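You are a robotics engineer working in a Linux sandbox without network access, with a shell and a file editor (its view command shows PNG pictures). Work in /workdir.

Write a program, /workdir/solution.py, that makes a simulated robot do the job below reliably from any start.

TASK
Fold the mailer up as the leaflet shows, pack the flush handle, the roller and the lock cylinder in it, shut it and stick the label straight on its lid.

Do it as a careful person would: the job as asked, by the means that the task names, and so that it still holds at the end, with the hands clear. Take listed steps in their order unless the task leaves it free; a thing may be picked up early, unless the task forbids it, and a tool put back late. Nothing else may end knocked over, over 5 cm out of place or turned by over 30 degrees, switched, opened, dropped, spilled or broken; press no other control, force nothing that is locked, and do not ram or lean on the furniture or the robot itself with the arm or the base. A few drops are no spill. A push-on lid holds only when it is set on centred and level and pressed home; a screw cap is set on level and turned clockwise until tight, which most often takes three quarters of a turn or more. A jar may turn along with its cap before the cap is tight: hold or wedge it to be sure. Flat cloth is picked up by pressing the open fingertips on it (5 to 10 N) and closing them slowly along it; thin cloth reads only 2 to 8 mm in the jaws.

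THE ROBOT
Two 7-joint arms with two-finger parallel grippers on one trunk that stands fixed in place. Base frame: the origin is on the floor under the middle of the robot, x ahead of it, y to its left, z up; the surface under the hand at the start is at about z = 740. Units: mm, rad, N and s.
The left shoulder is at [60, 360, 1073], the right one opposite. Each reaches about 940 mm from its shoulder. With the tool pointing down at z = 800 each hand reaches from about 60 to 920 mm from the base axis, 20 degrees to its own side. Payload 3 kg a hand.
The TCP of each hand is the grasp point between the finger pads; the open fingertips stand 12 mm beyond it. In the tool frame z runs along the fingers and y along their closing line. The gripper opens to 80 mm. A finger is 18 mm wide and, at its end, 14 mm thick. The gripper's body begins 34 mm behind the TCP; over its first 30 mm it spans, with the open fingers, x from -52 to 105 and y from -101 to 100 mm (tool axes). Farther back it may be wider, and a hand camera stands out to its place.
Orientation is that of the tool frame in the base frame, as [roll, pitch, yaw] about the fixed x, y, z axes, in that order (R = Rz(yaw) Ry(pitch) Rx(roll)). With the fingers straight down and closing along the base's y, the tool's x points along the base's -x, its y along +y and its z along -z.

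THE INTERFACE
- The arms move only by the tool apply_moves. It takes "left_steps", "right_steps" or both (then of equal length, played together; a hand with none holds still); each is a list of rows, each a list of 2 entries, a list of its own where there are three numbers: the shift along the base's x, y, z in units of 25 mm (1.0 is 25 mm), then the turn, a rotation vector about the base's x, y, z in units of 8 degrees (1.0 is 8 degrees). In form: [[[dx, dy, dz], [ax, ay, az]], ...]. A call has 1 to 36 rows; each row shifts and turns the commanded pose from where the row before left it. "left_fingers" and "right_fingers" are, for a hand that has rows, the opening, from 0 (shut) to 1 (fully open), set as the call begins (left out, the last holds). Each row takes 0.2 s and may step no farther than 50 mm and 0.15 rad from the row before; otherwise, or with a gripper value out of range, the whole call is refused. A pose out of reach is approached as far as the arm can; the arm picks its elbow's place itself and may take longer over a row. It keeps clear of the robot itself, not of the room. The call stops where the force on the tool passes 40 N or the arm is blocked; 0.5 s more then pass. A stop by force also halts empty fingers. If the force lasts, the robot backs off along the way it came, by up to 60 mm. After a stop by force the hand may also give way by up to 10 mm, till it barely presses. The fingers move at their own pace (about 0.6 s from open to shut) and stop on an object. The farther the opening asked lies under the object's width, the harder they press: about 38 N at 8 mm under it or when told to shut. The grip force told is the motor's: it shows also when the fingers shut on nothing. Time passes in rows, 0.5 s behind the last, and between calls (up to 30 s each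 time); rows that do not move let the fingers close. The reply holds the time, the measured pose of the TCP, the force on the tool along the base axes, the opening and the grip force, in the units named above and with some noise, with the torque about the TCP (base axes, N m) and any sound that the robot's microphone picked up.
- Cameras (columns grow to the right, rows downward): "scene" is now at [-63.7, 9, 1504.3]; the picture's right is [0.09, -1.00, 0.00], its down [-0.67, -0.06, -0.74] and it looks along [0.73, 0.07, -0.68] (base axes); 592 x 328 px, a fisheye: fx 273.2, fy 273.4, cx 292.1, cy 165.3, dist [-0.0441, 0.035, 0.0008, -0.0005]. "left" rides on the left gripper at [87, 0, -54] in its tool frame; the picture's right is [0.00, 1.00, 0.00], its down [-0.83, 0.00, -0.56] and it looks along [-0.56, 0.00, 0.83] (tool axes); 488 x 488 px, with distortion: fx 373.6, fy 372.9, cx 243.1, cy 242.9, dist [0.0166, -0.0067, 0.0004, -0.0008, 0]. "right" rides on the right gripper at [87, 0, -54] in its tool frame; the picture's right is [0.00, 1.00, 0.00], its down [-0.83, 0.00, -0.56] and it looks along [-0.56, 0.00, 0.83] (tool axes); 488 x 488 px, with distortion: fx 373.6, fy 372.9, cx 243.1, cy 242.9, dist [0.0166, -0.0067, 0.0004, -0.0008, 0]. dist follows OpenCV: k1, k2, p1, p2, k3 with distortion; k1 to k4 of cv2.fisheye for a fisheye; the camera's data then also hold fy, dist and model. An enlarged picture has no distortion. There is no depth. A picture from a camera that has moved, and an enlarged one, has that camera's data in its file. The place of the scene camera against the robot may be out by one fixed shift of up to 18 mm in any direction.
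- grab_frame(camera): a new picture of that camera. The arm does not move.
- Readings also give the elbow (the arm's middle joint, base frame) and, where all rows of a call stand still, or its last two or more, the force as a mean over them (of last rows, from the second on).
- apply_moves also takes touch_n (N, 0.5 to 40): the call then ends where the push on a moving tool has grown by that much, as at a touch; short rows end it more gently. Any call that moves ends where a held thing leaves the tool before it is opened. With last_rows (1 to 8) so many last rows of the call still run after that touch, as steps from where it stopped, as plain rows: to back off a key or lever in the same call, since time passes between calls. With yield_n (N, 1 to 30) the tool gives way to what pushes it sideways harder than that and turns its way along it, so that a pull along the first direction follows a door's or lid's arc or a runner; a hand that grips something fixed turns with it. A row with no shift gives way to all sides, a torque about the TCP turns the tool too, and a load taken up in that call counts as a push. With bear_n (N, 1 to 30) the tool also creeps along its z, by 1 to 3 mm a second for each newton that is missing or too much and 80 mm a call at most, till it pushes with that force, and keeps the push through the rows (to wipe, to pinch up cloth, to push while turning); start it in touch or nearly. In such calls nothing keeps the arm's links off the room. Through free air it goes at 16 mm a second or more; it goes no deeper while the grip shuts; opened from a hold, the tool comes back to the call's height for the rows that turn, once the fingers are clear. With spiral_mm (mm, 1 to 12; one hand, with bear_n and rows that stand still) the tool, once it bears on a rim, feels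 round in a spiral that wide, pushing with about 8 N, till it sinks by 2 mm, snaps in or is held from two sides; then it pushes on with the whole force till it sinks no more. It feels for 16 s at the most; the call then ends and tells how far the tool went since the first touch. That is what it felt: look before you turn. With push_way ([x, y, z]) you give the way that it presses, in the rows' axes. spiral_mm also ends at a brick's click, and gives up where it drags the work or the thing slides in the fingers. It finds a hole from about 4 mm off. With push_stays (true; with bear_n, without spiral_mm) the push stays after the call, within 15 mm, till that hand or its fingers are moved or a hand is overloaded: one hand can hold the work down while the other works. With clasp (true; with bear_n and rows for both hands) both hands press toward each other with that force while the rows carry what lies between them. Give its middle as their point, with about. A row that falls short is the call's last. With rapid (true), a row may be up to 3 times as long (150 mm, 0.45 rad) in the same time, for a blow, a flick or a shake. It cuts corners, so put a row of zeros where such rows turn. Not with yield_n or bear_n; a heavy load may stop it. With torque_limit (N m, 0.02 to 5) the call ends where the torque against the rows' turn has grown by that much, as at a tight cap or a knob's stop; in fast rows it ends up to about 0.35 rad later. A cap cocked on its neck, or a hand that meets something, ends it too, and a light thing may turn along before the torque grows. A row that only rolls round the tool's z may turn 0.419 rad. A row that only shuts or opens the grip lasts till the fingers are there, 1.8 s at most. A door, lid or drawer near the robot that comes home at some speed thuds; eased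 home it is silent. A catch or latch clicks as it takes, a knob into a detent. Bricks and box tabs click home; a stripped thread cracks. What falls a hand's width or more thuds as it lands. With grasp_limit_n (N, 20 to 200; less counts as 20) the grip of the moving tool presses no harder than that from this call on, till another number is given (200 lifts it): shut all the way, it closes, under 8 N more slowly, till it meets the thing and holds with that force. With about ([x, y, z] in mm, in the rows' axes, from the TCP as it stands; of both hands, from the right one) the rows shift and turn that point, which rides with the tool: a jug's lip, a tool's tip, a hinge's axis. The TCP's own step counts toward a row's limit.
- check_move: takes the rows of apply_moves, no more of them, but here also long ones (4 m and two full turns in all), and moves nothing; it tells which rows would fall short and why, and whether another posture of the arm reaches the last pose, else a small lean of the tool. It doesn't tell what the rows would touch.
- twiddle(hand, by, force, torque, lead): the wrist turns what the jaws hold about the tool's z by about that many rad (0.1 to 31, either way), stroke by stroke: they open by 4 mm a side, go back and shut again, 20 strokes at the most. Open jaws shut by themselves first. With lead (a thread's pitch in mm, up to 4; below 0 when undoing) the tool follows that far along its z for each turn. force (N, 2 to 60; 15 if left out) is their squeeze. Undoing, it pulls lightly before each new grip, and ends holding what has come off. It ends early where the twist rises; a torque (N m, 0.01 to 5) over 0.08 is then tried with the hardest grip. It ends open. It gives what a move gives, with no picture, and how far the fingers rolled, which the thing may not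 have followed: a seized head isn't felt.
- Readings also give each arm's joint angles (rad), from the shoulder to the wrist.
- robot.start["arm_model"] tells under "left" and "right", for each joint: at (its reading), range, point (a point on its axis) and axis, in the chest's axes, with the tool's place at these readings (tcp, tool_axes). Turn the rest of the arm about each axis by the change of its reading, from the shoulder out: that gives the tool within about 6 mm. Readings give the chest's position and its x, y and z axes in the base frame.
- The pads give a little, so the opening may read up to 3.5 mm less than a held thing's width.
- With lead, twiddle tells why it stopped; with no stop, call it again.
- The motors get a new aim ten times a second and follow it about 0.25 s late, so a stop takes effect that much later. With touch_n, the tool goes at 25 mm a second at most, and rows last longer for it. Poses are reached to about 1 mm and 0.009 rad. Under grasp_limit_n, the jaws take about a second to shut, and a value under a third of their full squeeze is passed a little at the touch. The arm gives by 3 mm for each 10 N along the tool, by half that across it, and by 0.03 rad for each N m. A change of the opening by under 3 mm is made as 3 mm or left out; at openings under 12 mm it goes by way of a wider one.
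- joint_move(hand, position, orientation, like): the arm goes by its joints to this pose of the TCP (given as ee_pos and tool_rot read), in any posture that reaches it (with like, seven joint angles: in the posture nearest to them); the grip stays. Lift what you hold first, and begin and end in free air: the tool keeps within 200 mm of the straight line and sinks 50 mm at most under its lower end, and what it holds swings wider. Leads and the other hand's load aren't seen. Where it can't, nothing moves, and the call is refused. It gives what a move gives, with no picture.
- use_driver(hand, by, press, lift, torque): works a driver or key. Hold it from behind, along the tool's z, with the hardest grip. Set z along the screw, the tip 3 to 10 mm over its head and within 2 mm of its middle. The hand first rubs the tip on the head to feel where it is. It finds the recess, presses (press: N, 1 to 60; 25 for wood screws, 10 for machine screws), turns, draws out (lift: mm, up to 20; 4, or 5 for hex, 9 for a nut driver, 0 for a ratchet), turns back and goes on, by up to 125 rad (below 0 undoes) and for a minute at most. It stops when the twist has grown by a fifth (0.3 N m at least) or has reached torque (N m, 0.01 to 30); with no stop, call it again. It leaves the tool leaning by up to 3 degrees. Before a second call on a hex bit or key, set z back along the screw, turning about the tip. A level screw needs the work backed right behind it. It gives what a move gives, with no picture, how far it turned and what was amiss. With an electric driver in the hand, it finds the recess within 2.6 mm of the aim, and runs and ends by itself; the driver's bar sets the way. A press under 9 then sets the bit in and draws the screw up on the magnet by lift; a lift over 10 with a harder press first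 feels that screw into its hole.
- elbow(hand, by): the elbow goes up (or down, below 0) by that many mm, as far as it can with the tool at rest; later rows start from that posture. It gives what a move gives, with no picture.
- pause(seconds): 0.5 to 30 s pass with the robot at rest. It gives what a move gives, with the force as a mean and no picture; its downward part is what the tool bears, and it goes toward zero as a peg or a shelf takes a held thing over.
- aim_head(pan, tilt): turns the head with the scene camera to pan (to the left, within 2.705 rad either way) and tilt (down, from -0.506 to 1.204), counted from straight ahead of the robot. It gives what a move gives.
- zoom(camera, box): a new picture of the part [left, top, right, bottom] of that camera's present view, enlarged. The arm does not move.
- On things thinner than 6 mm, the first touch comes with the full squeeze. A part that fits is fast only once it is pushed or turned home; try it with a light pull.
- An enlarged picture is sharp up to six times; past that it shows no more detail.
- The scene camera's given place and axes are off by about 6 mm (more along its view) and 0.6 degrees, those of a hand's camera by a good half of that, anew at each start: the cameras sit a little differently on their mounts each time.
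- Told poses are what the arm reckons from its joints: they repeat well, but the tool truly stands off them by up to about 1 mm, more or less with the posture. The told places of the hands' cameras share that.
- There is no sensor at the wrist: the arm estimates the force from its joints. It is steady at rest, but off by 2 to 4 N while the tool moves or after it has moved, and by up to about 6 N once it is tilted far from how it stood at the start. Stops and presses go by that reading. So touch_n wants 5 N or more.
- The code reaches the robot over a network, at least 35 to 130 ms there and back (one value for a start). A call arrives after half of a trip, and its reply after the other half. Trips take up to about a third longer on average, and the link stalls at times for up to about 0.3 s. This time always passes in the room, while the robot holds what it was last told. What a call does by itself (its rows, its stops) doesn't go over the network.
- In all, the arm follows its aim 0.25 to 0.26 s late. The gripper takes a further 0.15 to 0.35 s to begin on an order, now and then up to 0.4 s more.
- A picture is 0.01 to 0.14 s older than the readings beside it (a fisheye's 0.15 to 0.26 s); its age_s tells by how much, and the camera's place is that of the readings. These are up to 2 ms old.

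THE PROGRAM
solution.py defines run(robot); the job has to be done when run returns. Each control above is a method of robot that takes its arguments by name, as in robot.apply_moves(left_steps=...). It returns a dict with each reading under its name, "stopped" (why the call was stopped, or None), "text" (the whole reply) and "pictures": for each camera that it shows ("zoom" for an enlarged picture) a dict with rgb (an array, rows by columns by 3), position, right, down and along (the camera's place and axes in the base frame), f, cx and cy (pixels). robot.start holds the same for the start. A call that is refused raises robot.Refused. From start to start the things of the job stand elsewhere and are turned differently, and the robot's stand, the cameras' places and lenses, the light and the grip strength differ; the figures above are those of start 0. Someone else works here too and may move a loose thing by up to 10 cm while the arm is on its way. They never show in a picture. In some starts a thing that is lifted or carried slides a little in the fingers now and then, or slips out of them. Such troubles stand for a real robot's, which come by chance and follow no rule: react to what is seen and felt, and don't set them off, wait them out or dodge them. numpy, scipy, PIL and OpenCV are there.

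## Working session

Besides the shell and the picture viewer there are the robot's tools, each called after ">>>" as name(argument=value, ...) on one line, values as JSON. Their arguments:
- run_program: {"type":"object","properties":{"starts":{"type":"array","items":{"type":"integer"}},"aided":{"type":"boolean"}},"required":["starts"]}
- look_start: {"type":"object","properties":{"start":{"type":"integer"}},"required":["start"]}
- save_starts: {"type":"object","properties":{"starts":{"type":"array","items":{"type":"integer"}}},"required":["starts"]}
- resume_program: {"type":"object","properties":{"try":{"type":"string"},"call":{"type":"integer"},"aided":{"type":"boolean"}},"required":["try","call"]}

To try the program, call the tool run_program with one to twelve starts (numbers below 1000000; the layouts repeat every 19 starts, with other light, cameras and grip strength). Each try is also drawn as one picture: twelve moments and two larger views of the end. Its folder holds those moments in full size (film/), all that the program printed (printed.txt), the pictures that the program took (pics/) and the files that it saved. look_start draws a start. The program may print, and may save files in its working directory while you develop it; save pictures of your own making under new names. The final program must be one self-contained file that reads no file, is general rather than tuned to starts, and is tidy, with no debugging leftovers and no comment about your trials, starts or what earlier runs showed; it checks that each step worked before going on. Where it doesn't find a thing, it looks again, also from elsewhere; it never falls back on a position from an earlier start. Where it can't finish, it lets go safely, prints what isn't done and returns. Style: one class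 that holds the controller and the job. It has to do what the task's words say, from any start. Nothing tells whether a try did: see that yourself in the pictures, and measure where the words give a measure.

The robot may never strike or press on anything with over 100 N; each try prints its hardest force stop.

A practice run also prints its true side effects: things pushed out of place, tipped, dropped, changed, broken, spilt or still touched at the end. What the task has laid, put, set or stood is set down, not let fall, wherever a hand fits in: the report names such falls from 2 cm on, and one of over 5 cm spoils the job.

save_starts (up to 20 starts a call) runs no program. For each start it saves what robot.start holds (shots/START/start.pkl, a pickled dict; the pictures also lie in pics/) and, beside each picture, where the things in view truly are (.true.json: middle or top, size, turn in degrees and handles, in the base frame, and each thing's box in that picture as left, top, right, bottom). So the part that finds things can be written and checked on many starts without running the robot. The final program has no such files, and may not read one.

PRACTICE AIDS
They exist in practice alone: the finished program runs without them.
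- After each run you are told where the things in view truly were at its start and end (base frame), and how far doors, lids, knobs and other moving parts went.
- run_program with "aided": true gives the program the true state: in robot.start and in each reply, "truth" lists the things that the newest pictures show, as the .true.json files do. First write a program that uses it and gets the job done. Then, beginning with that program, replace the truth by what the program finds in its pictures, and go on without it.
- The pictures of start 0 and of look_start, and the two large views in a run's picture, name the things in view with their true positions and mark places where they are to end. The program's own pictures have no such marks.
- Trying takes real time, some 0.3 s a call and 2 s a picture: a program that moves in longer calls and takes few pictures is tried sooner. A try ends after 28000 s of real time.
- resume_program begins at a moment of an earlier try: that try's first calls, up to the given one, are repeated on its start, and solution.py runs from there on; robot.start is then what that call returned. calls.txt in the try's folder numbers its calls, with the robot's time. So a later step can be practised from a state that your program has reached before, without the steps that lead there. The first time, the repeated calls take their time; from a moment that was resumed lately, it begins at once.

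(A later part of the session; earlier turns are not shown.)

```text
truly, at the start (base frame, mm): mailer middle [374.0, -122.0, 741.0], turned -94.0 degrees; flush handle middle [553.0, 147.0, 748.0], turned -97.0 degrees; mailer inside top [378.0, -122.0, 743.0], turned -94.0 degrees; roller middle [328.0, 180.0, 748.0], turned 45.0 degrees; lock cylinder middle [436.0, 212.0, 747.0], turned -56.0 degrees; label middle [406.0, -482.0, 815.0], turned -69.0 degrees; mailer left lid wing middle [554.0, -17.0, 741.0], turned to 0.0 degrees (shut 90.0, open 0.0); mailer left inner wall middle [390.0, 81.0, 741.0], turned to 0.0 degrees (shut 90.0, open 0.0); mailer left back ear middle [469.0, 1.0, 741.0], turned to 0.0 degrees (shut 90.0, open 0.0); mailer left wall top middle [388.0, 49.0, 741.0], turned to 0.0 degrees (shut 90.0, open 0.0); leaflet middle [785.0, -140.0, 873.0], turned -97.0 degrees; mailer right lid wing middle [536.0, -253.0, 741.0], turned to 0.0 degrees (shut 90.0, open 0.0); mailer left outer wall middle [385.0, 16.0, 741.0], turned to 0.0 degrees (shut 90.0, open 0.0); mailer tuck flap middle [625.0, -141.0, 741.0], turned to -0.0 degrees (shut 90.0, open 0.0); mailer right back ear middle [449.0, -258.0, 741.0], turned to 0.0 degrees (shut 90.0, open 0.0); mailer lid middle [544.0, -135.0, 741.0], turned to -0.0 degrees (shut 90.0, open 0.0)
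truly, at the end (base frame, mm): mailer middle [335.0, -23.0, 743.0], turned -88.0 degrees; flush handle middle [587.0, 188.0, 748.0], turned -60.0 degrees; mailer inside top [339.0, -23.0, 744.0], turned -88.0 degrees; roller middle [745.0, 197.0, 748.0], turned -59.0 degrees; lock cylinder middle [664.0, 197.0, 747.0], turned -60.0 degrees; label middle [406.0, -482.0, 815.0], turned -69.0 degrees; mailer right inner wall middle [342.0, -202.0, 771.0], turned to 74.0 degrees (shut 90.0, open 0.0); mailer left front ear middle [249.0, 94.0, 768.0], turned to -49.9 degrees (shut 90.0, open 0.0); mailer right wall top middle [342.0, -194.0, 742.0], turned to 5.8 degrees (shut 90.0, open 0.0); mailer right outer wall middle [340.0, -161.0, 742.0], turned to -0.1 degrees (shut 90.0, open 0.0); mailer right front ear middle [278.0, -155.0, 771.0], turned to 0.1 degrees (shut 90.0, open 0.0); mailer left outer wall middle [329.0, 115.0, 743.0], turned to 0.3 degrees (shut 90.0, open 0.0); mailer left inner wall middle [328.0, 150.0, 773.0], turned to 84.9 degrees (shut 90.0, open 0.0); mailer left wall top middle [328.0, 148.0, 744.0], turned to 5.8 degrees (shut 90.0, open 0.0); mailer right back ear middle [424.0, -126.0, 767.0], turned to 86.5 degrees (shut 90.0, open 0.0); mailer front wall middle [273.0, -26.0, 772.0], turned to 78.4 degrees (shut 90.0, open 0.0)
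truly, parts that move: mailer left lid wing turns from 90 (shut) to 0 (open) degrees: 0 at the start, 0 to 0.4 on the way, 0.4 at the end; mailer left inner wall turns from 90 (shut) to 0 (open) degrees: 0 at the start, 0 to 154.3 on the way, 84.9 at the end; mailer left back ear turns from 90 (shut) to 0 (open) degrees: 0 at the start, 0 to 145 on the way, 85.9 at the end; mailer left wall top turns from 90 (shut) to 0 (open) degrees: 0 at the start, 0 to 19.6 on the way, 5.8 at the end; mailer right lid wing turns from 90 (shut) to 0 (open) degrees: 0 at the start, 0 to 0.8 on the way, 0.7 at the end; mailer left outer wall turns from 90 (shut) to 0 (open) degrees: 0 at the start, -0.3 to 1.1 on the way, 0.3 at the end; mailer tuck flap turns from 90 (shut) to 0 (open) degrees: -0 at the start, -0 to -0 on the way, -0 at the end; mailer right back ear turns from 90 (shut) to 0 (open) degrees: 0 at the start, 0 to 146.1 on the way, 86.5 at the end
Trouble in standing the front wall upright: a hand fell short of its way
Trouble in standing the front wall upright: a hand cannot get clear
Trouble in standing the front wall upright: a hand cannot get clear
Trouble in standing the front wall upright: a hand cannot get clear
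Trouble in standing the front wall upright: a hand cannot get clear
Trouble in standing the front wall upright: a hand cannot get clear
Trouble in standing the front wall upright: a hand cannot get clear
Trouble in standing the front wall upright: a hand cannot get clear
Not done: standing the front wall upright, folding the left front ear, folding the right front ear, rolling up the right side, rolling up the left side, folding the tuck, folding the left wing, folding the right wing, packing the flush handle, packing the roller, packing the lock cylinder, raising the lid, shutting the lid, sticking the label on, pressing the label down

start 7616: the program ran to its end; ended at 1163 s after 565 calls; force stops 0; side effects: none; picture: runs/117_start7616/film.png
truly, at the start (base frame, mm): mailer middle [335.0, -154.0, 741.0], turned -103.0 degrees; flush handle middle [488.0, 114.0, 748.0], turned -74.0 degrees; mailer inside top [339.0, -155.0, 743.0], turned -103.0 degrees; roller middle [294.0, 173.0, 748.0], turned -49.0 degrees; lock cylinder middle [455.0, 220.0, 747.0], turned -44.0 degrees; label middle [405.0, -501.0, 815.0], turned -73.0 degrees; mailer left inner wall middle [382.0, 43.0, 741.0], turned to 0.0 degrees (shut 90.0, open 0.0); label feeder middle [441.0, -489.0, 777.0], turned -73.0 degrees; mailer left back ear middle [447.0, -48.0, 741.0], turned to 0.0 degrees (shut 90.0, open 0.0); mailer right lid wing middle [474.0, -309.0, 741.0], turned to 0.0 degrees (shut 90.0, open 0.0); mailer left wall top middle [374.0, 12.0, 741.0], turned to 0.0 degrees (shut 90.0, open 0.0); mailer left lid wing middle [529.0, -79.0, 741.0], turned to 0.0 degrees (shut 90.0, open 0.0); mailer left outer wall middle [367.0, -20.0, 741.0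], turned to 0.0 degrees (shut 90.0, open 0.0); mailer right back ear middle [387.0, -300.0, 741.0], turned to 0.0 degrees (shut 90.0, open 0.0); mailer tuck flap middle [579.0, -213.0, 741.0], turned to -0.0 degrees (shut 90.0, open 0.0); mailer lid middle [500.0, -194.0, 741.0], turned to -0.0 degrees (shut 90.0, open 0.0)
truly, at the end (base frame, mm): mailer middle [387.0, -26.0, 741.0], turned -97.0 degrees; label middle [386.0, -44.0, 800.0], turned -98.0 degrees; label feeder middle [441.0, -489.0, 777.0], turned -73.0 degrees; folded blue work t-shirt middle [458.0, 480.0, 769.0], turned -89.0 degrees; folded blue work t-shirt middle [453.0, 482.0, 749.0], turned -91.0 degrees; mailer right wall top middle [373.0, -130.0, 801.0], turned to 85.1 degrees (shut 90.0, open 0.0); mailer right outer wall middle [373.0, -133.0, 771.0], turned to 89.5 degrees (shut 90.0, open 0.0); mailer left wall top middle [401.0, 79.0, 801.0], turned to 87.5 degrees (shut 90.0, open 0.0); mailer right inner wall middle [374.0, -126.0, 772.0], turned to 94.2 degrees (shut 90.0, open 0.0); mailer right lid wing middle [375.0, -122.0, 776.0], turned to 89.6 degrees (shut 90.0, open 0.0); louvre slat middle [461.0, -745.0, 764.0], turned -90.0 degrees; mailer left outer wall middle [401.0, 82.0, 771.0], turned to 89.5 degrees (shut 90.0, open 0.0); louvre slat middle [431.0, -745.0, 764.0], turned -90.0 degrees; mailer right front ear middle [342.0, -126.0, 770.0], turned to 89.5 degrees (shut 90.0, open 0.0); white keeper strip middle [521.0, -740.0, 746.0], turned -1.0 degrees; louvre slat middle [401.0, -745.0, 764.0], turned -90.0 degrees
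truly, parts that move: mailer left inner wall turns from 90 (shut) to 0 (open) degrees: 0 at the start, 0 to 154.4 on the way, 91.8 at the end; mailer left back ear turns from 90 (shut) to 0 (open) degrees: 0 at the start, 0 to 145.1 on the way, 89.5 at the end; mailer right lid wing turns from 90 (shut) to 0 (open) degrees: 0 at the start, -0.1 to 150.7 on the way, 89.6 at the end; mailer left wall top turns from 90 (shut) to 0 (open) degrees: 0 at the start, 0 to 89.4 on the way, 87.5 at the end; mailer left lid wing turns from 90 (shut) to 0 (open) degrees: 0 at the start, -8.8 to 150.4 on the way, 89.4 at the end; mailer left outer wall turns from 90 (shut) to 0 (open) degrees: 0 at the start, -0.8 to 90.5 on the way, 89.5 at the end; mailer right back ear turns from 90 (shut) to 0 (open) degrees: 0 at the start, 0 to 146.5 on the way, 89.5 at the end; mailer tuck flap turns from 90 (shut) to 0 (open) degrees: -0 at the start, -0.6 to 114 on the way, 88.1 at the end

start 7617: the program ran to its end; ended at 1149 s after 561 calls; force stops 0; side effects: none; picture: runs/117_start7617/film.png
truly, at the start (base frame, mm): mailer middle [392.0, -113.0, 741.0], turned -82.0 degrees; flush handle middle [463.0, 198.0, 748.0], turned 80.0 degrees; mailer inside top [396.0, -113.0, 743.0], turned -82.0 degrees; roller middle [356.0, 238.0, 748.0], turned 171.0 degrees; lock cylinder middle [331.0, 166.0, 747.0], turned -86.0 degrees; label middle [481.0, -429.0, 815.0], turned -72.0 degrees; mailer left lid wing middle [544.0, 28.0, 741.0], turned to 0.0 degrees (shut 90.0, open 0.0); mailer left back ear middle [457.0, 27.0, 741.0], turned to 0.0 degrees (shut 90.0, open 0.0); label feeder middle [517.0, -417.0, 777.0], turned -72.0 degrees; mailer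 right back ear middle [494.0, -230.0, 741.0], turned to 0.0 degrees (shut 90.0, open 0.0); mailer right lid wing middle [578.0, -206.0, 741.0], turned to 0.0 degrees (shut 90.0, open 0.0); mailer right wall top middle [416.0, -282.0, 741.0], turned to 0.0 degrees (shut 90.0, open 0.0); mailer right inner wall middle [420.0, -314.0, 741.0], turned to 0.0 degrees (shut 90.0, open 0.0); mailer left inner wall middle [363.0, 88.0, 741.0], turned to 0.0 degrees (shut 90.0, open 0.0); mailer right outer wall middle [411.0, -250.0, 741.0], turned to 0.0 degrees (shut 90.0, open 0.0); mailer tuck flap middle [640.0, -78.0, 741.0], turned to -0.0 degrees (shut 90.0, open 0.0)
truly, at the end (base frame, mm): mailer middle [404.0, -26.0, 741.0], turned -99.0 degrees; label middle [403.0, -43.0, 800.0], turned -98.0 degrees; label feeder middle [517.0, -417.0, 777.0], turned -72.0 degrees; folded blue work t-shirt middle [458.0, 530.0, 769.0], turned -89.0 degrees; folded blue work t-shirt middle [453.0, 532.0, 749.0], turned -91.0 degrees; louvre slat middle [461.0, -695.0, 764.0], turned -90.0 degrees; louvre slat middle [431.0, -695.0, 764.0], turned -90.0 degrees; louvre slat middle [401.0, -695.0, 764.0], turned -90.0 degrees; white keeper strip middle [521.0, -690.0, 746.0], turned -1.0 degrees; louvre slat middle [371.0, -695.0, 764.0], turned -90.0 degrees; mailer right wall top middle [388.0, -130.0, 801.0], turned to 84.7 degrees (shut 90.0, open 0.0); white keeper strip middle [573.0, -690.0, 746.0], turned 1.0 degrees; louvre slat middle [341.0, -695.0, 764.0], turned -90.0 degrees; mailer left wall top middle [420.0, 78.0, 801.0], turned to 87.4 degrees (shut 90.0, open 0.0); mailer right outer wall middle [388.0, -134.0, 771.0], turned to 89.6 degrees (shut 90.0,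 open 0.0); mailer right inner wall middle [389.0, -126.0, 772.0], turned to 94.5 degrees (shut 90.0, open 0.0)
truly, parts that move: mailer left lid wing turns from 90 (shut) to 0 (open) degrees: 0 at the start, -7.5 to 150.6 on the way, 89 at the end; mailer left back ear turns from 90 (shut) to 0 (open) degrees: 0 at the start, -0.1 to 144.5 on the way, 89.5 at the end; mailer right back ear turns from 90 (shut) to 0 (open) degrees: 0 at the start, 0 to 146.6 on the way, 89.5 at the end; mailer right lid wing turns from 90 (shut) to 0 (open) degrees: 0 at the start, 0 to 150.7 on the way, 89.4 at the end; mailer right wall top turns from 90 (shut) to 0 (open) degrees: 0 at the start, 0 to 87 on the way, 84.7 at the end; mailer right inner wall turns from 90 (shut) to 0 (open) degrees: 0 at the start, 0 to 154.3 on the way, 94.5 at the end; mailer left inner wall turns from 90 (shut) to 0 (open) degrees: 0 at the start, 0 to 154.3 on the way, 91.8 at the end; mailer right outer wall turns from 90 (shut) to 0 (open) degrees: 0 at the start, -5.5 to 90.4 on the way, 89.6 at the end

start 7618: the program ran to its end; ended at 1115 s after 575 calls; force stops 1, the hardest at 40 N; side effects: none; picture: runs/117_start7618/film.png
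truly, at the start (base frame, mm): mailer middle [516.0, -83.0, 741.0], turned -71.0 degrees; flush handle middle [670.0, 201.0, 748.0], turned 27.0 degrees; mailer inside top [520.0, -82.0, 743.0], turned -71.0 degrees; roller middle [457.0, 225.0, 748.0], turned 106.0 degrees; lock cylinder middle [528.0, 199.0, 747.0], turned -114.0 degrees; label middle [619.0, -436.0, 815.0], turned -55.0 degrees; mailer right outer wall middle [561.0, -213.0, 741.0], turned to 0.0 degrees (shut 90.0, open 0.0); mailer right wall top middle [571.0, -244.0, 741.0], turned to 0.0 degrees (shut 90.0, open 0.0); mailer right front ear middle [478.0, -233.0, 741.0], turned to -0.0 degrees (shut 90.0, open 0.0); mailer right inner wall middle [582.0, -275.0, 741.0], turned to 0.0 degrees (shut 90.0, open 0.0); mailer right back ear middle [638.0, -178.0, 741.0], turned to 0.0 degrees (shut 90.0, open 0.0); mailer front wall middle [435.0, -111.0, 741.0], turned to 0.0 degrees (shut 90.0, open 0.0); mailer left inner wall middle [450.0, 109.0, 741.0], turned to 0.0 degrees (shut 90.0, open 0.0); label feeder middle [650.0, -414.0, 777.0], turned -55.0 degrees; mailer back wall middle [597.0, -55.0, 741.0], turned to -0.0 degrees (shut 90.0, open 0.0); mailer left wall top middle [460.0, 79.0, 741.0], turned to 0.0 degrees (shut 90.0, open 0.0)
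truly, at the end (base frame, mm): mailer middle [457.0, -25.0, 741.0], turned -94.0 degrees; label middle [459.0, -48.0, 800.0], turned -94.0 degrees; folded blue work t-shirt middle [558.0, 530.0, 769.0], turned -89.0 degrees; label feeder middle [650.0, -414.0, 777.0], turned -55.0 degrees; folded blue work t-shirt middle [553.0, 532.0, 749.0], turned -91.0 degrees; louvre slat middle [471.0, -695.0, 764.0], turned -90.0 degrees; louvre slat middle [501.0, -695.0, 764.0], turned -90.0 degrees; louvre slat middle [441.0, -695.0, 764.0], turned -90.0 degrees; mailer right wall top middle [449.0, -130.0, 801.0], turned to 84.6 degrees (shut 90.0, open 0.0); louvre slat middle [531.0, -695.0, 764.0], turned -90.0 degrees; louvre slat middle [411.0, -695.0, 764.0], turned -90.0 degrees; louvre slat middle [561.0, -695.0, 764.0], turned -90.0 degrees; louvre slat middle [381.0, -695.0, 764.0], turned -90.0 degrees; mailer right outer wall middle [449.0, -133.0, 771.0], turned to 89.6 degrees (shut 90.0, open 0.0); mailer right inner wall middle [449.0, -126.0, 772.0], turned to 94.7 degrees (shut 90.0, open 0.0); mailer right lid wing middle [450.0, -122.0, 776.0], turned to 89.0 degrees (shut 90.0, open 0.0)
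truly, parts that move: mailer right outer wall turns from 90 (shut) to 0 (open) degrees: 0 at the start, -8 to 90.5 on the way, 89.6 at the end; mailer right wall top turns from 90 (shut) to 0 (open) degrees: 0 at the start, 0 to 86.8 on the way, 84.6 at the end; mailer right front ear turns from 90 (shut) to 0 (open) degrees: -0 at the start, -12.1 to 138.2 on the way, 89.5 at the end; mailer right inner wall turns from 90 (shut) to 0 (open) degrees: 0 at the start, 0 to 154.3 on the way, 94.7 at the end; mailer right back ear turns from 90 (shut) to 0 (open) degrees: 0 at the start, 0 to 146.2 on the way, 89.5 at the end; mailer front wall turns from 90 (shut) to 0 (open) degrees: 0 at the start, 0 to 142 on the way, 89.5 at the end; mailer left inner wall turns from 90 (shut) to 0 (open) degrees: 0 at the start, -0.7 to 154.3 on the way, 91.6 at the end; mailer back wall turns from 90 (shut) to 0 (open) degrees: -0 at the start, -0.1 to 91.3 on the way, 90.9 at the end
Trouble in creasing the left inner wall: not folded far enough: left inner

start 48213: the program ran to its end; ended at 1089 s after 537 calls; force stops 1, the hardest at 40 N; side effects: none; picture: runs/117_start48213/film.png
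truly, at the start (base frame, mm): mailer middle [531.0, -124.0, 741.0], turned -86.0 degrees; flush handle middle [750.0, 133.0, 748.0], turned 94.0 degrees; mailer inside top [535.0, -124.0, 743.0], turned -86.0 degrees; roller middle [375.0, 151.0, 748.0], turned 123.0 degrees; lock cylinder middle [467.0, 181.0, 747.0], turned -46.0 degrees; label middle [656.0, -441.0, 815.0], turned -95.0 degrees; mailer left inner wall middle [518.0, 79.0, 741.0], turned to 0.0 degrees (shut 90.0, open 0.0); mailer left wall top middle [520.0, 46.0, 741.0], turned to 0.0 degrees (shut 90.0, open 0.0); mailer left outer wall middle [522.0, 14.0, 741.0], turned to -0.0 degrees (shut 90.0, open 0.0); mailer left back ear middle [607.0, 11.0, 741.0], turned to 0.0 degrees (shut 90.0, open 0.0); mailer right front ear middle [456.0, -259.0, 741.0], turned to -0.0 degrees (shut 90.0, open 0.0); mailer left lid wing middle [694.0, 6.0, 741.0], turned to 0.0 degrees (shut 90.0, open 0.0); mailer left front ear middle [438.0, 0.0, 741.0], turned to -0.0 degrees (shut 90.0, open 0.0); folded blue work t-shirt middle [558.0, 480.0, 769.0], turned -89.0 degrees; mailer right outer wall middle [541.0, -262.0, 741.0], turned to -0.0 degrees (shut 90.0, open 0.0); mailer front wall middle [446.0, -130.0, 741.0], turned to 0.0 degrees (shut 90.0, open 0.0)
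truly, at the end (base frame, mm): mailer middle [452.0, -28.0, 741.0], turned -93.0 degrees; label middle [453.0, -50.0, 800.0], turned -93.0 degrees; folded blue work t-shirt middle [558.0, 480.0, 769.0], turned -89.0 degrees; folded blue work t-shirt middle [553.0, 482.0, 749.0], turned -91.0 degrees; label feeder middle [694.0, -445.0, 777.0], turned -95.0 degrees; mailer right wall top middle [446.0, -133.0, 801.0], turned to 85.1 degrees (shut 90.0, open 0.0); mailer right outer wall middle [446.0, -137.0, 771.0], turned to 89.5 degrees (shut 90.0, open 0.0); mailer right inner wall middle [447.0, -130.0, 772.0], turned to 94.2 degrees (shut 90.0, open 0.0); mailer right lid wing middle [448.0, -126.0, 776.0], turned to 89.5 degrees (shut 90.0, open 0.0); mailer left wall top middle [457.0, 77.0, 801.0], turned to 87.0 degrees (shut 90.0, open 0.0); mailer right front ear middle [415.0, -132.0, 770.0], turned to 89.5 degrees (shut 90.0, open 0.0); louvre slat middle [471.0, -745.0, 764.0], turned -90.0 degrees; louvre slat middle [501.0, -745.0, 764.0], turned -90.0 degrees; mailer left outer wall middle [457.0, 80.0, 771.0], turned to 89.5 degrees (shut 90.0, open 0.0); louvre slat middle [441.0, -745.0, 764.0], turned -90.0 degrees; louvre slat middle [531.0, -745.0, 764.0], turned -90.0 degrees
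truly, parts that move: mailer left inner wall turns from 90 (shut) to 0 (open) degrees: 0 at the start, 0 to 154.3 on the way, 92.2 at the end; mailer left wall top turns from 90 (shut) to 0 (open) degrees: 0 at the start, 0 to 89.1 on the way, 87 at the end; mailer left outer wall turns from 90 (shut) to 0 (open) degrees: -0 at the start, -1.3 to 90.5 on the way, 89.5 at the end; mailer left back ear turns from 90 (shut) to 0 (open) degrees: 0 at the start, 0 to 145 on the way, 89.5 at the end; mailer right front ear turns from 90 (shut) to 0 (open) degrees: -0 at the start, -8.8 to 138.1 on the way, 89.5 at the end; mailer left lid wing turns from 90 (shut) to 0 (open) degrees: 0 at the start, -6.1 to 153.4 on the way, 91.2 at the end; mailer left front ear turns from 90 (shut) to 0 (open) degrees: -0 at the start, -97 to 137.5 on the way, 89.5 at the end; mailer right outer wall turns from 90 (shut) to 0 (open) degrees: -0 at the start, -3.6 to 90.5 on the way, 89.5 at the end

start 135791: the program ran to its end; ended at 1184 s after 566 calls; force stops 0; side effects: none; picture: runs/117_start135791/film.png
truly, at the start (base frame, mm): mailer middle [392.0, -113.0, 741.0], turned -82.0 degrees; flush handle middle [463.0, 198.0, 748.0], turned 80.0 degrees; mailer inside top [396.0, -113.0, 743.0], turned -82.0 degrees; roller middle [356.0, 238.0, 748.0], turned 171.0 degrees; lock cylinder middle [331.0, 166.0, 747.0], turned -86.0 degrees; label middle [481.0, -429.0, 815.0], turned -72.0 degrees; mailer right back ear middle [494.0, -230.0, 741.0], turned to 0.0 degrees (shut 90.0, open 0.0); label feeder middle [517.0, -417.0, 777.0], turned -72.0 degrees; mailer right lid wing middle [578.0, -206.0, 741.0], turned to 0.0 degrees (shut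 90.0, open 0.0); mailer right wall top middle [416.0, -282.0, 741.0], turned to 0.0 degrees (shut 90.0, open 0.0); mailer right outer wall middle [411.0, -250.0, 741.0], turned to 0.0 degrees (shut 90.0, open 0.0); mailer right inner wall middle [420.0, -314.0, 741.0], turned to 0.0 degrees (shut 90.0, open 0.0); mailer back wall middle [477.0, -101.0, 741.0], turned to -0.0 degrees (shut 90.0, open 0.0); mailer lid middle [560.0, -89.0, 741.0], turned to -0.0 degrees (shut 90.0, open 0.0); mailer right front ear middle [326.0, -254.0, 741.0], turned to -0.0 degrees (shut 90.0, open 0.0); mailer left lid wing middle [544.0, 28.0, 741.0], turned to 0.0 degrees (shut 90.0, open 0.0)
truly, at the end (base frame, mm): mailer middle [408.0, -37.0, 741.0], turned -94.0 degrees; label middle [409.0, -54.0, 800.0], turned -94.0 degrees; label feeder middle [517.0, -417.0, 777.0], turned -72.0 degrees; folded blue work t-shirt middle [458.0, 530.0, 769.0], turned -89.0 degrees; folded blue work t-shirt middle [453.0, 532.0, 749.0], turned -91.0 degrees; louvre slat middle [461.0, -695.0, 764.0], turned -90.0 degrees; louvre slat middle [431.0, -695.0, 764.0], turned -90.0 degrees; louvre slat middle [401.0, -695.0, 764.0], turned -90.0 degrees; white keeper strip middle [521.0, -690.0, 746.0], turned -1.0 degrees; louvre slat middle [371.0, -695.0, 764.0], turned -90.0 degrees; white keeper strip middle [573.0, -690.0, 746.0], turned 1.0 degrees; mailer right wall top middle [400.0, -142.0, 801.0], turned to 84.8 degrees (shut 90.0, open 0.0); louvre slat middle [341.0, -695.0, 764.0], turned -90.0 degrees; mailer right outer wall middle [400.0, -146.0, 771.0], turned to 89.6 degrees (shut 90.0, open 0.0); louvre slat middle [311.0, -695.0, 764.0], turned -90.0 degrees; mailer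 right inner wall middle [401.0, -139.0, 772.0], turned to 94.5 degrees (shut 90.0, open 0.0)
truly, parts that move: mailer right back ear turns from 90 (shut) to 0 (open) degrees: 0 at the start, 0 to 148.6 on the way, 89.5 at the end; mailer right lid wing turns from 90 (shut) to 0 (open) degrees: 0 at the start, 0 to 149.2 on the way, 89 at the end; mailer right wall top turns from 90 (shut) to 0 (open) degrees: 0 at the start, 0 to 87.3 on the way, 84.8 at the end; mailer right outer wall turns from 90 (shut) to 0 (open) degrees: 0 at the start, -9 to 90.4 on the way, 89.6 at the end; mailer right inner wall turns from 90 (shut) to 0 (open) degrees: 0 at the start, 0 to 154.3 on the way, 94.5 at the end; mailer back wall turns from 90 (shut) to 0 (open) degrees: -0 at the start, -0.1 to 91.3 on the way, 90.9 at the end; mailer lid turns from 90 (shut) to 0 (open) degrees: -0 at the start, -88.9 to 91.5 on the way, 91.5 at the end; mailer right front ear turns from 90 (shut) to 0 (open) degrees: -0 at the start, -11.2 to 137.7 on the way, 89.5 at the end

start 402677: the program ran to its end; ended at 1111 s after 538 calls; force stops 0; side effects: none; picture: runs/117_start402677/film.png
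truly, at the start (base frame, mm): mailer middle [531.0, -124.0, 741.0], turned -86.0 degrees; flush handle middle [750.0, 134.0, 748.0], turned 94.0 degrees; mailer inside top [535.0, -124.0, 743.0], turned -86.0 degrees; roller middle [375.0, 151.0, 748.0], turned 123.0 degrees; lock cylinder middle [467.0, 181.0, 747.0], turned -46.0 degrees; label middle [657.0, -441.0, 815.0], turned -95.0 degrees; mailer right front ear middle [456.0, -259.0, 741.0], turned to -0.0 degrees (shut 90.0, open 0.0); mailer right outer wall middle [541.0, -262.0, 741.0], turned to -0.0 degrees (shut 90.0, open 0.0); mailer right wall top middle [543.0, -294.0, 741.0], turned to 0.0 degrees (shut 90.0, open 0.0); mailer right inner wall middle [545.0, -327.0, 741.0], turned to 0.0 degrees (shut 90.0, open 0.0); mailer right back ear middle [625.0, -248.0, 741.0], turned to 0.0 degrees (shut 90.0, open 0.0); mailer front wall middle [446.0, -130.0, 741.0], turned to 0.0 degrees (shut 90.0, open 0.0); mailer left inner wall middle [518.0, 79.0, 741.0], turned to 0.0 degrees (shut 90.0, open 0.0); mailer left wall top middle [520.0, 47.0, 741.0], turned to 0.0 degrees (shut 90.0, open 0.0); mailer back wall middle [617.0, -118.0, 741.0], turned to -0.0 degrees (shut 90.0, open 0.0); mailer left outer wall middle [522.0, 14.0, 741.0], turned to -0.0 degrees (shut 90.0, open 0.0)
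truly, at the end (base frame, mm): mailer middle [463.0, -24.0, 741.0], turned -97.0 degrees; label middle [464.0, -44.0, 800.0], turned -97.0 degrees; folded blue work t-shirt middle [558.0, 480.0, 769.0], turned -89.0 degrees; folded blue work t-shirt middle [553.0, 482.0, 749.0], turned -91.0 degrees; label feeder middle [694.0, -445.0, 777.0], turned -95.0 degrees; mailer right wall top middle [451.0, -128.0, 801.0], turned to 85.6 degrees (shut 90.0, open 0.0); mailer right outer wall middle [450.0, -131.0, 771.0], turned to 89.5 degrees (shut 90.0, open 0.0); mailer left wall top middle [476.0, 81.0, 801.0], turned to 87.3 degrees (shut 90.0, open 0.0); mailer right inner wall middle [451.0, -124.0, 772.0], turned to 93.7 degrees (shut 90.0, open 0.0); mailer right lid wing middle [453.0, -120.0, 776.0], turned to 89.0 degrees (shut 90.0, open 0.0); mailer right front ear middle [419.0, -124.0, 770.0], turned to 89.5 degrees (shut 90.0, open 0.0); mailer left outer wall middle [476.0, 84.0, 771.0], turned to 89.5 degrees (shut 90.0, open 0.0); mailer left front ear middle [444.0, 85.0, 770.0], turned to 89.5 degrees (shut 90.0, open 0.0); mailer left inner wall middle [475.0, 77.0, 772.0], turned to 92.0 degrees (shut 90.0, open 0.0); mailer left lid wing middle [476.0, 73.0, 777.0], turned to 89.2 degrees (shut 90.0, open 0.0); louvre slat middle [471.0, -745.0, 764.0], turned -90.0 degrees
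truly, parts that move: mailer right front ear turns from 90 (shut) to 0 (open) degrees: -0 at the start, -11 to 137.2 on the way, 89.5 at the end; mailer right outer wall turns from 90 (shut) to 0 (open) degrees: -0 at the start, -9.6 to 90.5 on the way, 89.5 at the end; mailer right wall top turns from 90 (shut) to 0 (open) degrees: 0 at the start, 0 to 88 on the way, 85.6 at the end; mailer right inner wall turns from 90 (shut) to 0 (open) degrees: 0 at the start, 0 to 154.3 on the way, 93.7 at the end; mailer right back ear turns from 90 (shut) to 0 (open) degrees: 0 at the start, 0 to 146.2 on the way, 89.5 at the end; mailer front wall turns from 90 (shut) to 0 (open) degrees: 0 at the start, 0 to 141.5 on the way, 89.5 at the end; mailer left inner wall turns from 90 (shut) to 0 (open) degrees: 0 at the start, 0 to 154.3 on the way, 92 at the end; mailer left wall top turns from 90 (shut) to 0 (open) degrees: 0 at the start, 0 to 89.4 on the way, 87.3 at the end

start 666013: the program ran to its end; ended at 1184 s after 561 calls; force stops 1, the hardest at 40 N; side effects: none; picture: runs/117_start666013/film.png
truly, at the start (base frame, mm): mailer middle [402.0, -124.0, 741.0], turned -78.0 degrees; flush handle middle [367.0, 139.0, 748.0], turned -1.0 degrees; mailer inside top [406.0, -124.0, 743.0], turned -78.0 degrees; roller middle [604.0, 124.0, 748.0], turned 54.0 degrees; lock cylinder middle [515.0, 182.0, 747.0], turned -84.0 degrees; label middle [478.0, -473.0, 815.0], turned -118.0 degrees; mailer right lid wing middle [594.0, -205.0, 741.0], turned to 0.0 degrees (shut 90.0, open 0.0); label feeder middle [512.0, -491.0, 777.0], turned -118.0 degrees; mailer right back ear middle [511.0, -234.0, 741.0], turned to 0.0 degrees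 (shut 90.0, open 0.0); mailer right inner wall middle [444.0, -323.0, 741.0], turned to 0.0 degrees (shut 90.0, open 0.0); mailer right wall top middle [437.0, -292.0, 741.0], turned to 0.0 degrees (shut 90.0, open 0.0); mailer right outer wall middle [430.0, -260.0, 741.0], turned to 0.0 degrees (shut 90.0, open 0.0); mailer left lid wing middle [545.0, 27.0, 741.0], turned to 0.0 degrees (shut 90.0, open 0.0); leaflet middle [832.0, -103.0, 873.0], turned -73.0 degrees; mailer lid middle [568.0, -89.0, 741.0], turned to -0.0 degrees (shut 90.0, open 0.0); mailer left back ear middle [458.0, 20.0, 741.0], turned to 0.0 degrees (shut 90.0, open 0.0)
truly, at the end (base frame, mm): mailer middle [404.0, -24.0, 741.0], turned -98.0 degrees; label middle [402.0, -43.0, 800.0], turned -98.0 degrees; label feeder middle [512.0, -491.0, 777.0], turned -118.0 degrees; folded blue work t-shirt middle [508.0, 480.0, 769.0], turned -89.0 degrees; folded blue work t-shirt middle [503.0, 482.0, 749.0], turned -91.0 degrees; mailer right wall top middle [389.0, -128.0, 801.0], turned to 77.2 degrees (shut 90.0, open 0.0); mailer right outer wall middle [389.0, -131.0, 771.0], turned to 89.7 degrees (shut 90.0, open 0.0); mailer left wall top middle [418.0, 80.0, 801.0], turned to 87.7 degrees (shut 90.0, open 0.0); mailer right inner wall middle [390.0, -124.0, 773.0], turned to 101.9 degrees (shut 90.0, open 0.0); mailer right lid wing middle [391.0, -120.0, 776.0], turned to 89.0 degrees (shut 90.0, open 0.0); mailer left outer wall middle [419.0, 84.0, 771.0], turned to 89.5 degrees (shut 90.0, open 0.0); mailer right front ear middle [358.0, -124.0, 770.0], turned to 89.5 degrees (shut 90.0, open 0.0); louvre slat middle [481.0, -745.0, 764.0], turned -90.0 degrees; louvre slat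 middle [451.0, -745.0, 764.0], turned -90.0 degrees; louvre slat middle [511.0, -745.0, 764.0], turned -90.0 degrees; mailer left inner wall middle [418.0, 76.0, 772.0], turned to 91.6 degrees (shut 90.0, open 0.0)
truly, parts that move: mailer right lid wing turns from 90 (shut) to 0 (open) degrees: 0 at the start, 0 to 149.9 on the way, 89 at the end; mailer right back ear turns from 90 (shut) to 0 (open) degrees: 0 at the start, -0.2 to 145.7 on the way, 89.5 at the end; mailer right inner wall turns from 90 (shut) to 0 (open) degrees: 0 at the start, 0 to 154.3 on the way, 101.9 at the end; mailer right wall top turns from 90 (shut) to 0 (open) degrees: 0 at the start, 0 to 79.5 on the way, 77.2 at the end; mailer right outer wall turns from 90 (shut) to 0 (open) degrees: 0 at the start, -6.6 to 90.5 on the way, 89.7 at the end; mailer left lid wing turns from 90 (shut) to 0 (open) degrees: 0 at the start, -7.3 to 152.4 on the way, 90.7 at the end; mailer lid turns from 90 (shut) to 0 (open) degrees: -0 at the start, -88.5 to 91.5 on the way, 91.5 at the end; mailer left back ear turns from 90 (shut) to 0 (open) degrees: 0 at the start, 0 to 145.6 on the way, 89.5 at the end

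start 918274: the program ran to its end; ended at 1182 s after 597 calls; force stops 2, the hardest at 47 N; side effects: none; picture: runs/117_start918274/film.png
truly, at the start (base frame, mm): mailer middle [330.0, -131.0, 741.0], turned -94.0 degrees; flush handle middle [569.0, 74.0, 748.0], turned -69.0 degrees; mailer inside top [334.0, -132.0, 743.0], turned -94.0 degrees; roller middle [312.0, 189.0, 748.0], turned 89.0 degrees; lock cylinder middle [478.0, 169.0, 747.0], turned -104.0 degrees; label middle [499.0, -428.0, 815.0], turned -59.0 degrees; label feeder middle [532.0, -409.0, 777.0], turned -59.0 degrees; mailer right lid wing middle [492.0, -262.0, 741.0], turned to 0.0 degrees (shut 90.0, open 0.0); mailer right back ear middle [405.0, -267.0, 741.0], turned to 0.0 degrees (shut 90.0, open 0.0); mailer right inner wall middle [315.0, -334.0, 741.0], turned to 0.0 degrees (shut 90.0, open 0.0); mailer right wall top middle [318.0, -302.0, 741.0], turned to 0.0 degrees (shut 90.0, open 0.0); mailer left lid wing middle [509.0, -25.0, 741.0], turned to 0.0 degrees (shut 90.0, open 0.0); mailer right outer wall middle [320.0, -269.0, 741.0], turned to 0.0 degrees (shut 90.0, open 0.0); mailer left back ear middle [424.0, -8.0, 741.0], turned to 0.0 degrees (shut 90.0, open 0.0); mailer lid middle [500.0, -144.0, 741.0], turned to -0.0 degrees (shut 90.0, open 0.0); mailer back wall middle [416.0, -138.0, 741.0], turned to -0.0 degrees (shut 90.0, open 0.0)
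truly, at the end (base frame, mm): mailer middle [500.0, -64.0, 741.0], turned -149.0 degrees; label middle [477.0, -75.0, 800.0], turned -150.0 degrees; label feeder middle [532.0, -409.0, 777.0], turned -59.0 degrees; folded blue work t-shirt middle [458.0, 480.0, 769.0], turned -89.0 degrees; folded blue work t-shirt middle [453.0, 482.0, 749.0], turned -91.0 degrees; louvre slat middle [461.0, -745.0, 764.0], turned -90.0 degrees; louvre slat middle [431.0, -745.0, 764.0], turned -90.0 degrees; louvre slat middle [401.0, -745.0, 764.0], turned -90.0 degrees; white keeper strip middle [521.0, -740.0, 746.0], turned -1.0 degrees; louvre slat middle [371.0, -745.0, 764.0], turned -90.0 degrees; white keeper strip middle [573.0, -740.0, 746.0], turned 1.0 degrees; louvre slat middle [341.0, -745.0, 764.0], turned -90.0 degrees; louvre slat middle [311.0, -745.0, 764.0], turned -90.0 degrees; mailer right wall top middle [410.0, -118.0, 801.0], turned to 82.2 degrees (shut 90.0, open 0.0); louvre slat middle [281.0, -745.0, 764.0], turned -90.0 degrees; mailer right outer wall middle [407.0, -120.0, 771.0], turned to 89.6 degrees (shut 90.0, open 0.0)
truly, parts that move: mailer right lid wing turns from 90 (shut) to 0 (open) degrees: 0 at the start, 0 to 150.1 on the way, 89 at the end; mailer right back ear turns from 90 (shut) to 0 (open) degrees: 0 at the start, 0 to 147 on the way, 89.5 at the end; mailer right inner wall turns from 90 (shut) to 0 (open) degrees: 0 at the start, 0 to 154.2 on the way, 97 at the end; mailer right wall top turns from 90 (shut) to 0 (open) degrees: 0 at the start, 0 to 84.6 on the way, 82.2 at the end; mailer left lid wing turns from 90 (shut) to 0 (open) degrees: 0 at the start, -6.5 to 151.2 on the way, 89.7 at the end; mailer right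 outer wall turns from 90 (shut) to 0 (open) degrees: 0 at the start, -5.2 to 90.5 on the way, 89.6 at the end; mailer left back ear turns from 90 (shut) to 0 (open) degrees: 0 at the start, 0 to 145.2 on the way, 89.5 at the end; mailer lid turns from 90 (shut) to 0 (open) degrees: -0 at the start, -89.5 to 91.5 on the way, 91.4 at the end
Trouble in packing the roller: the mailer has been moved
```

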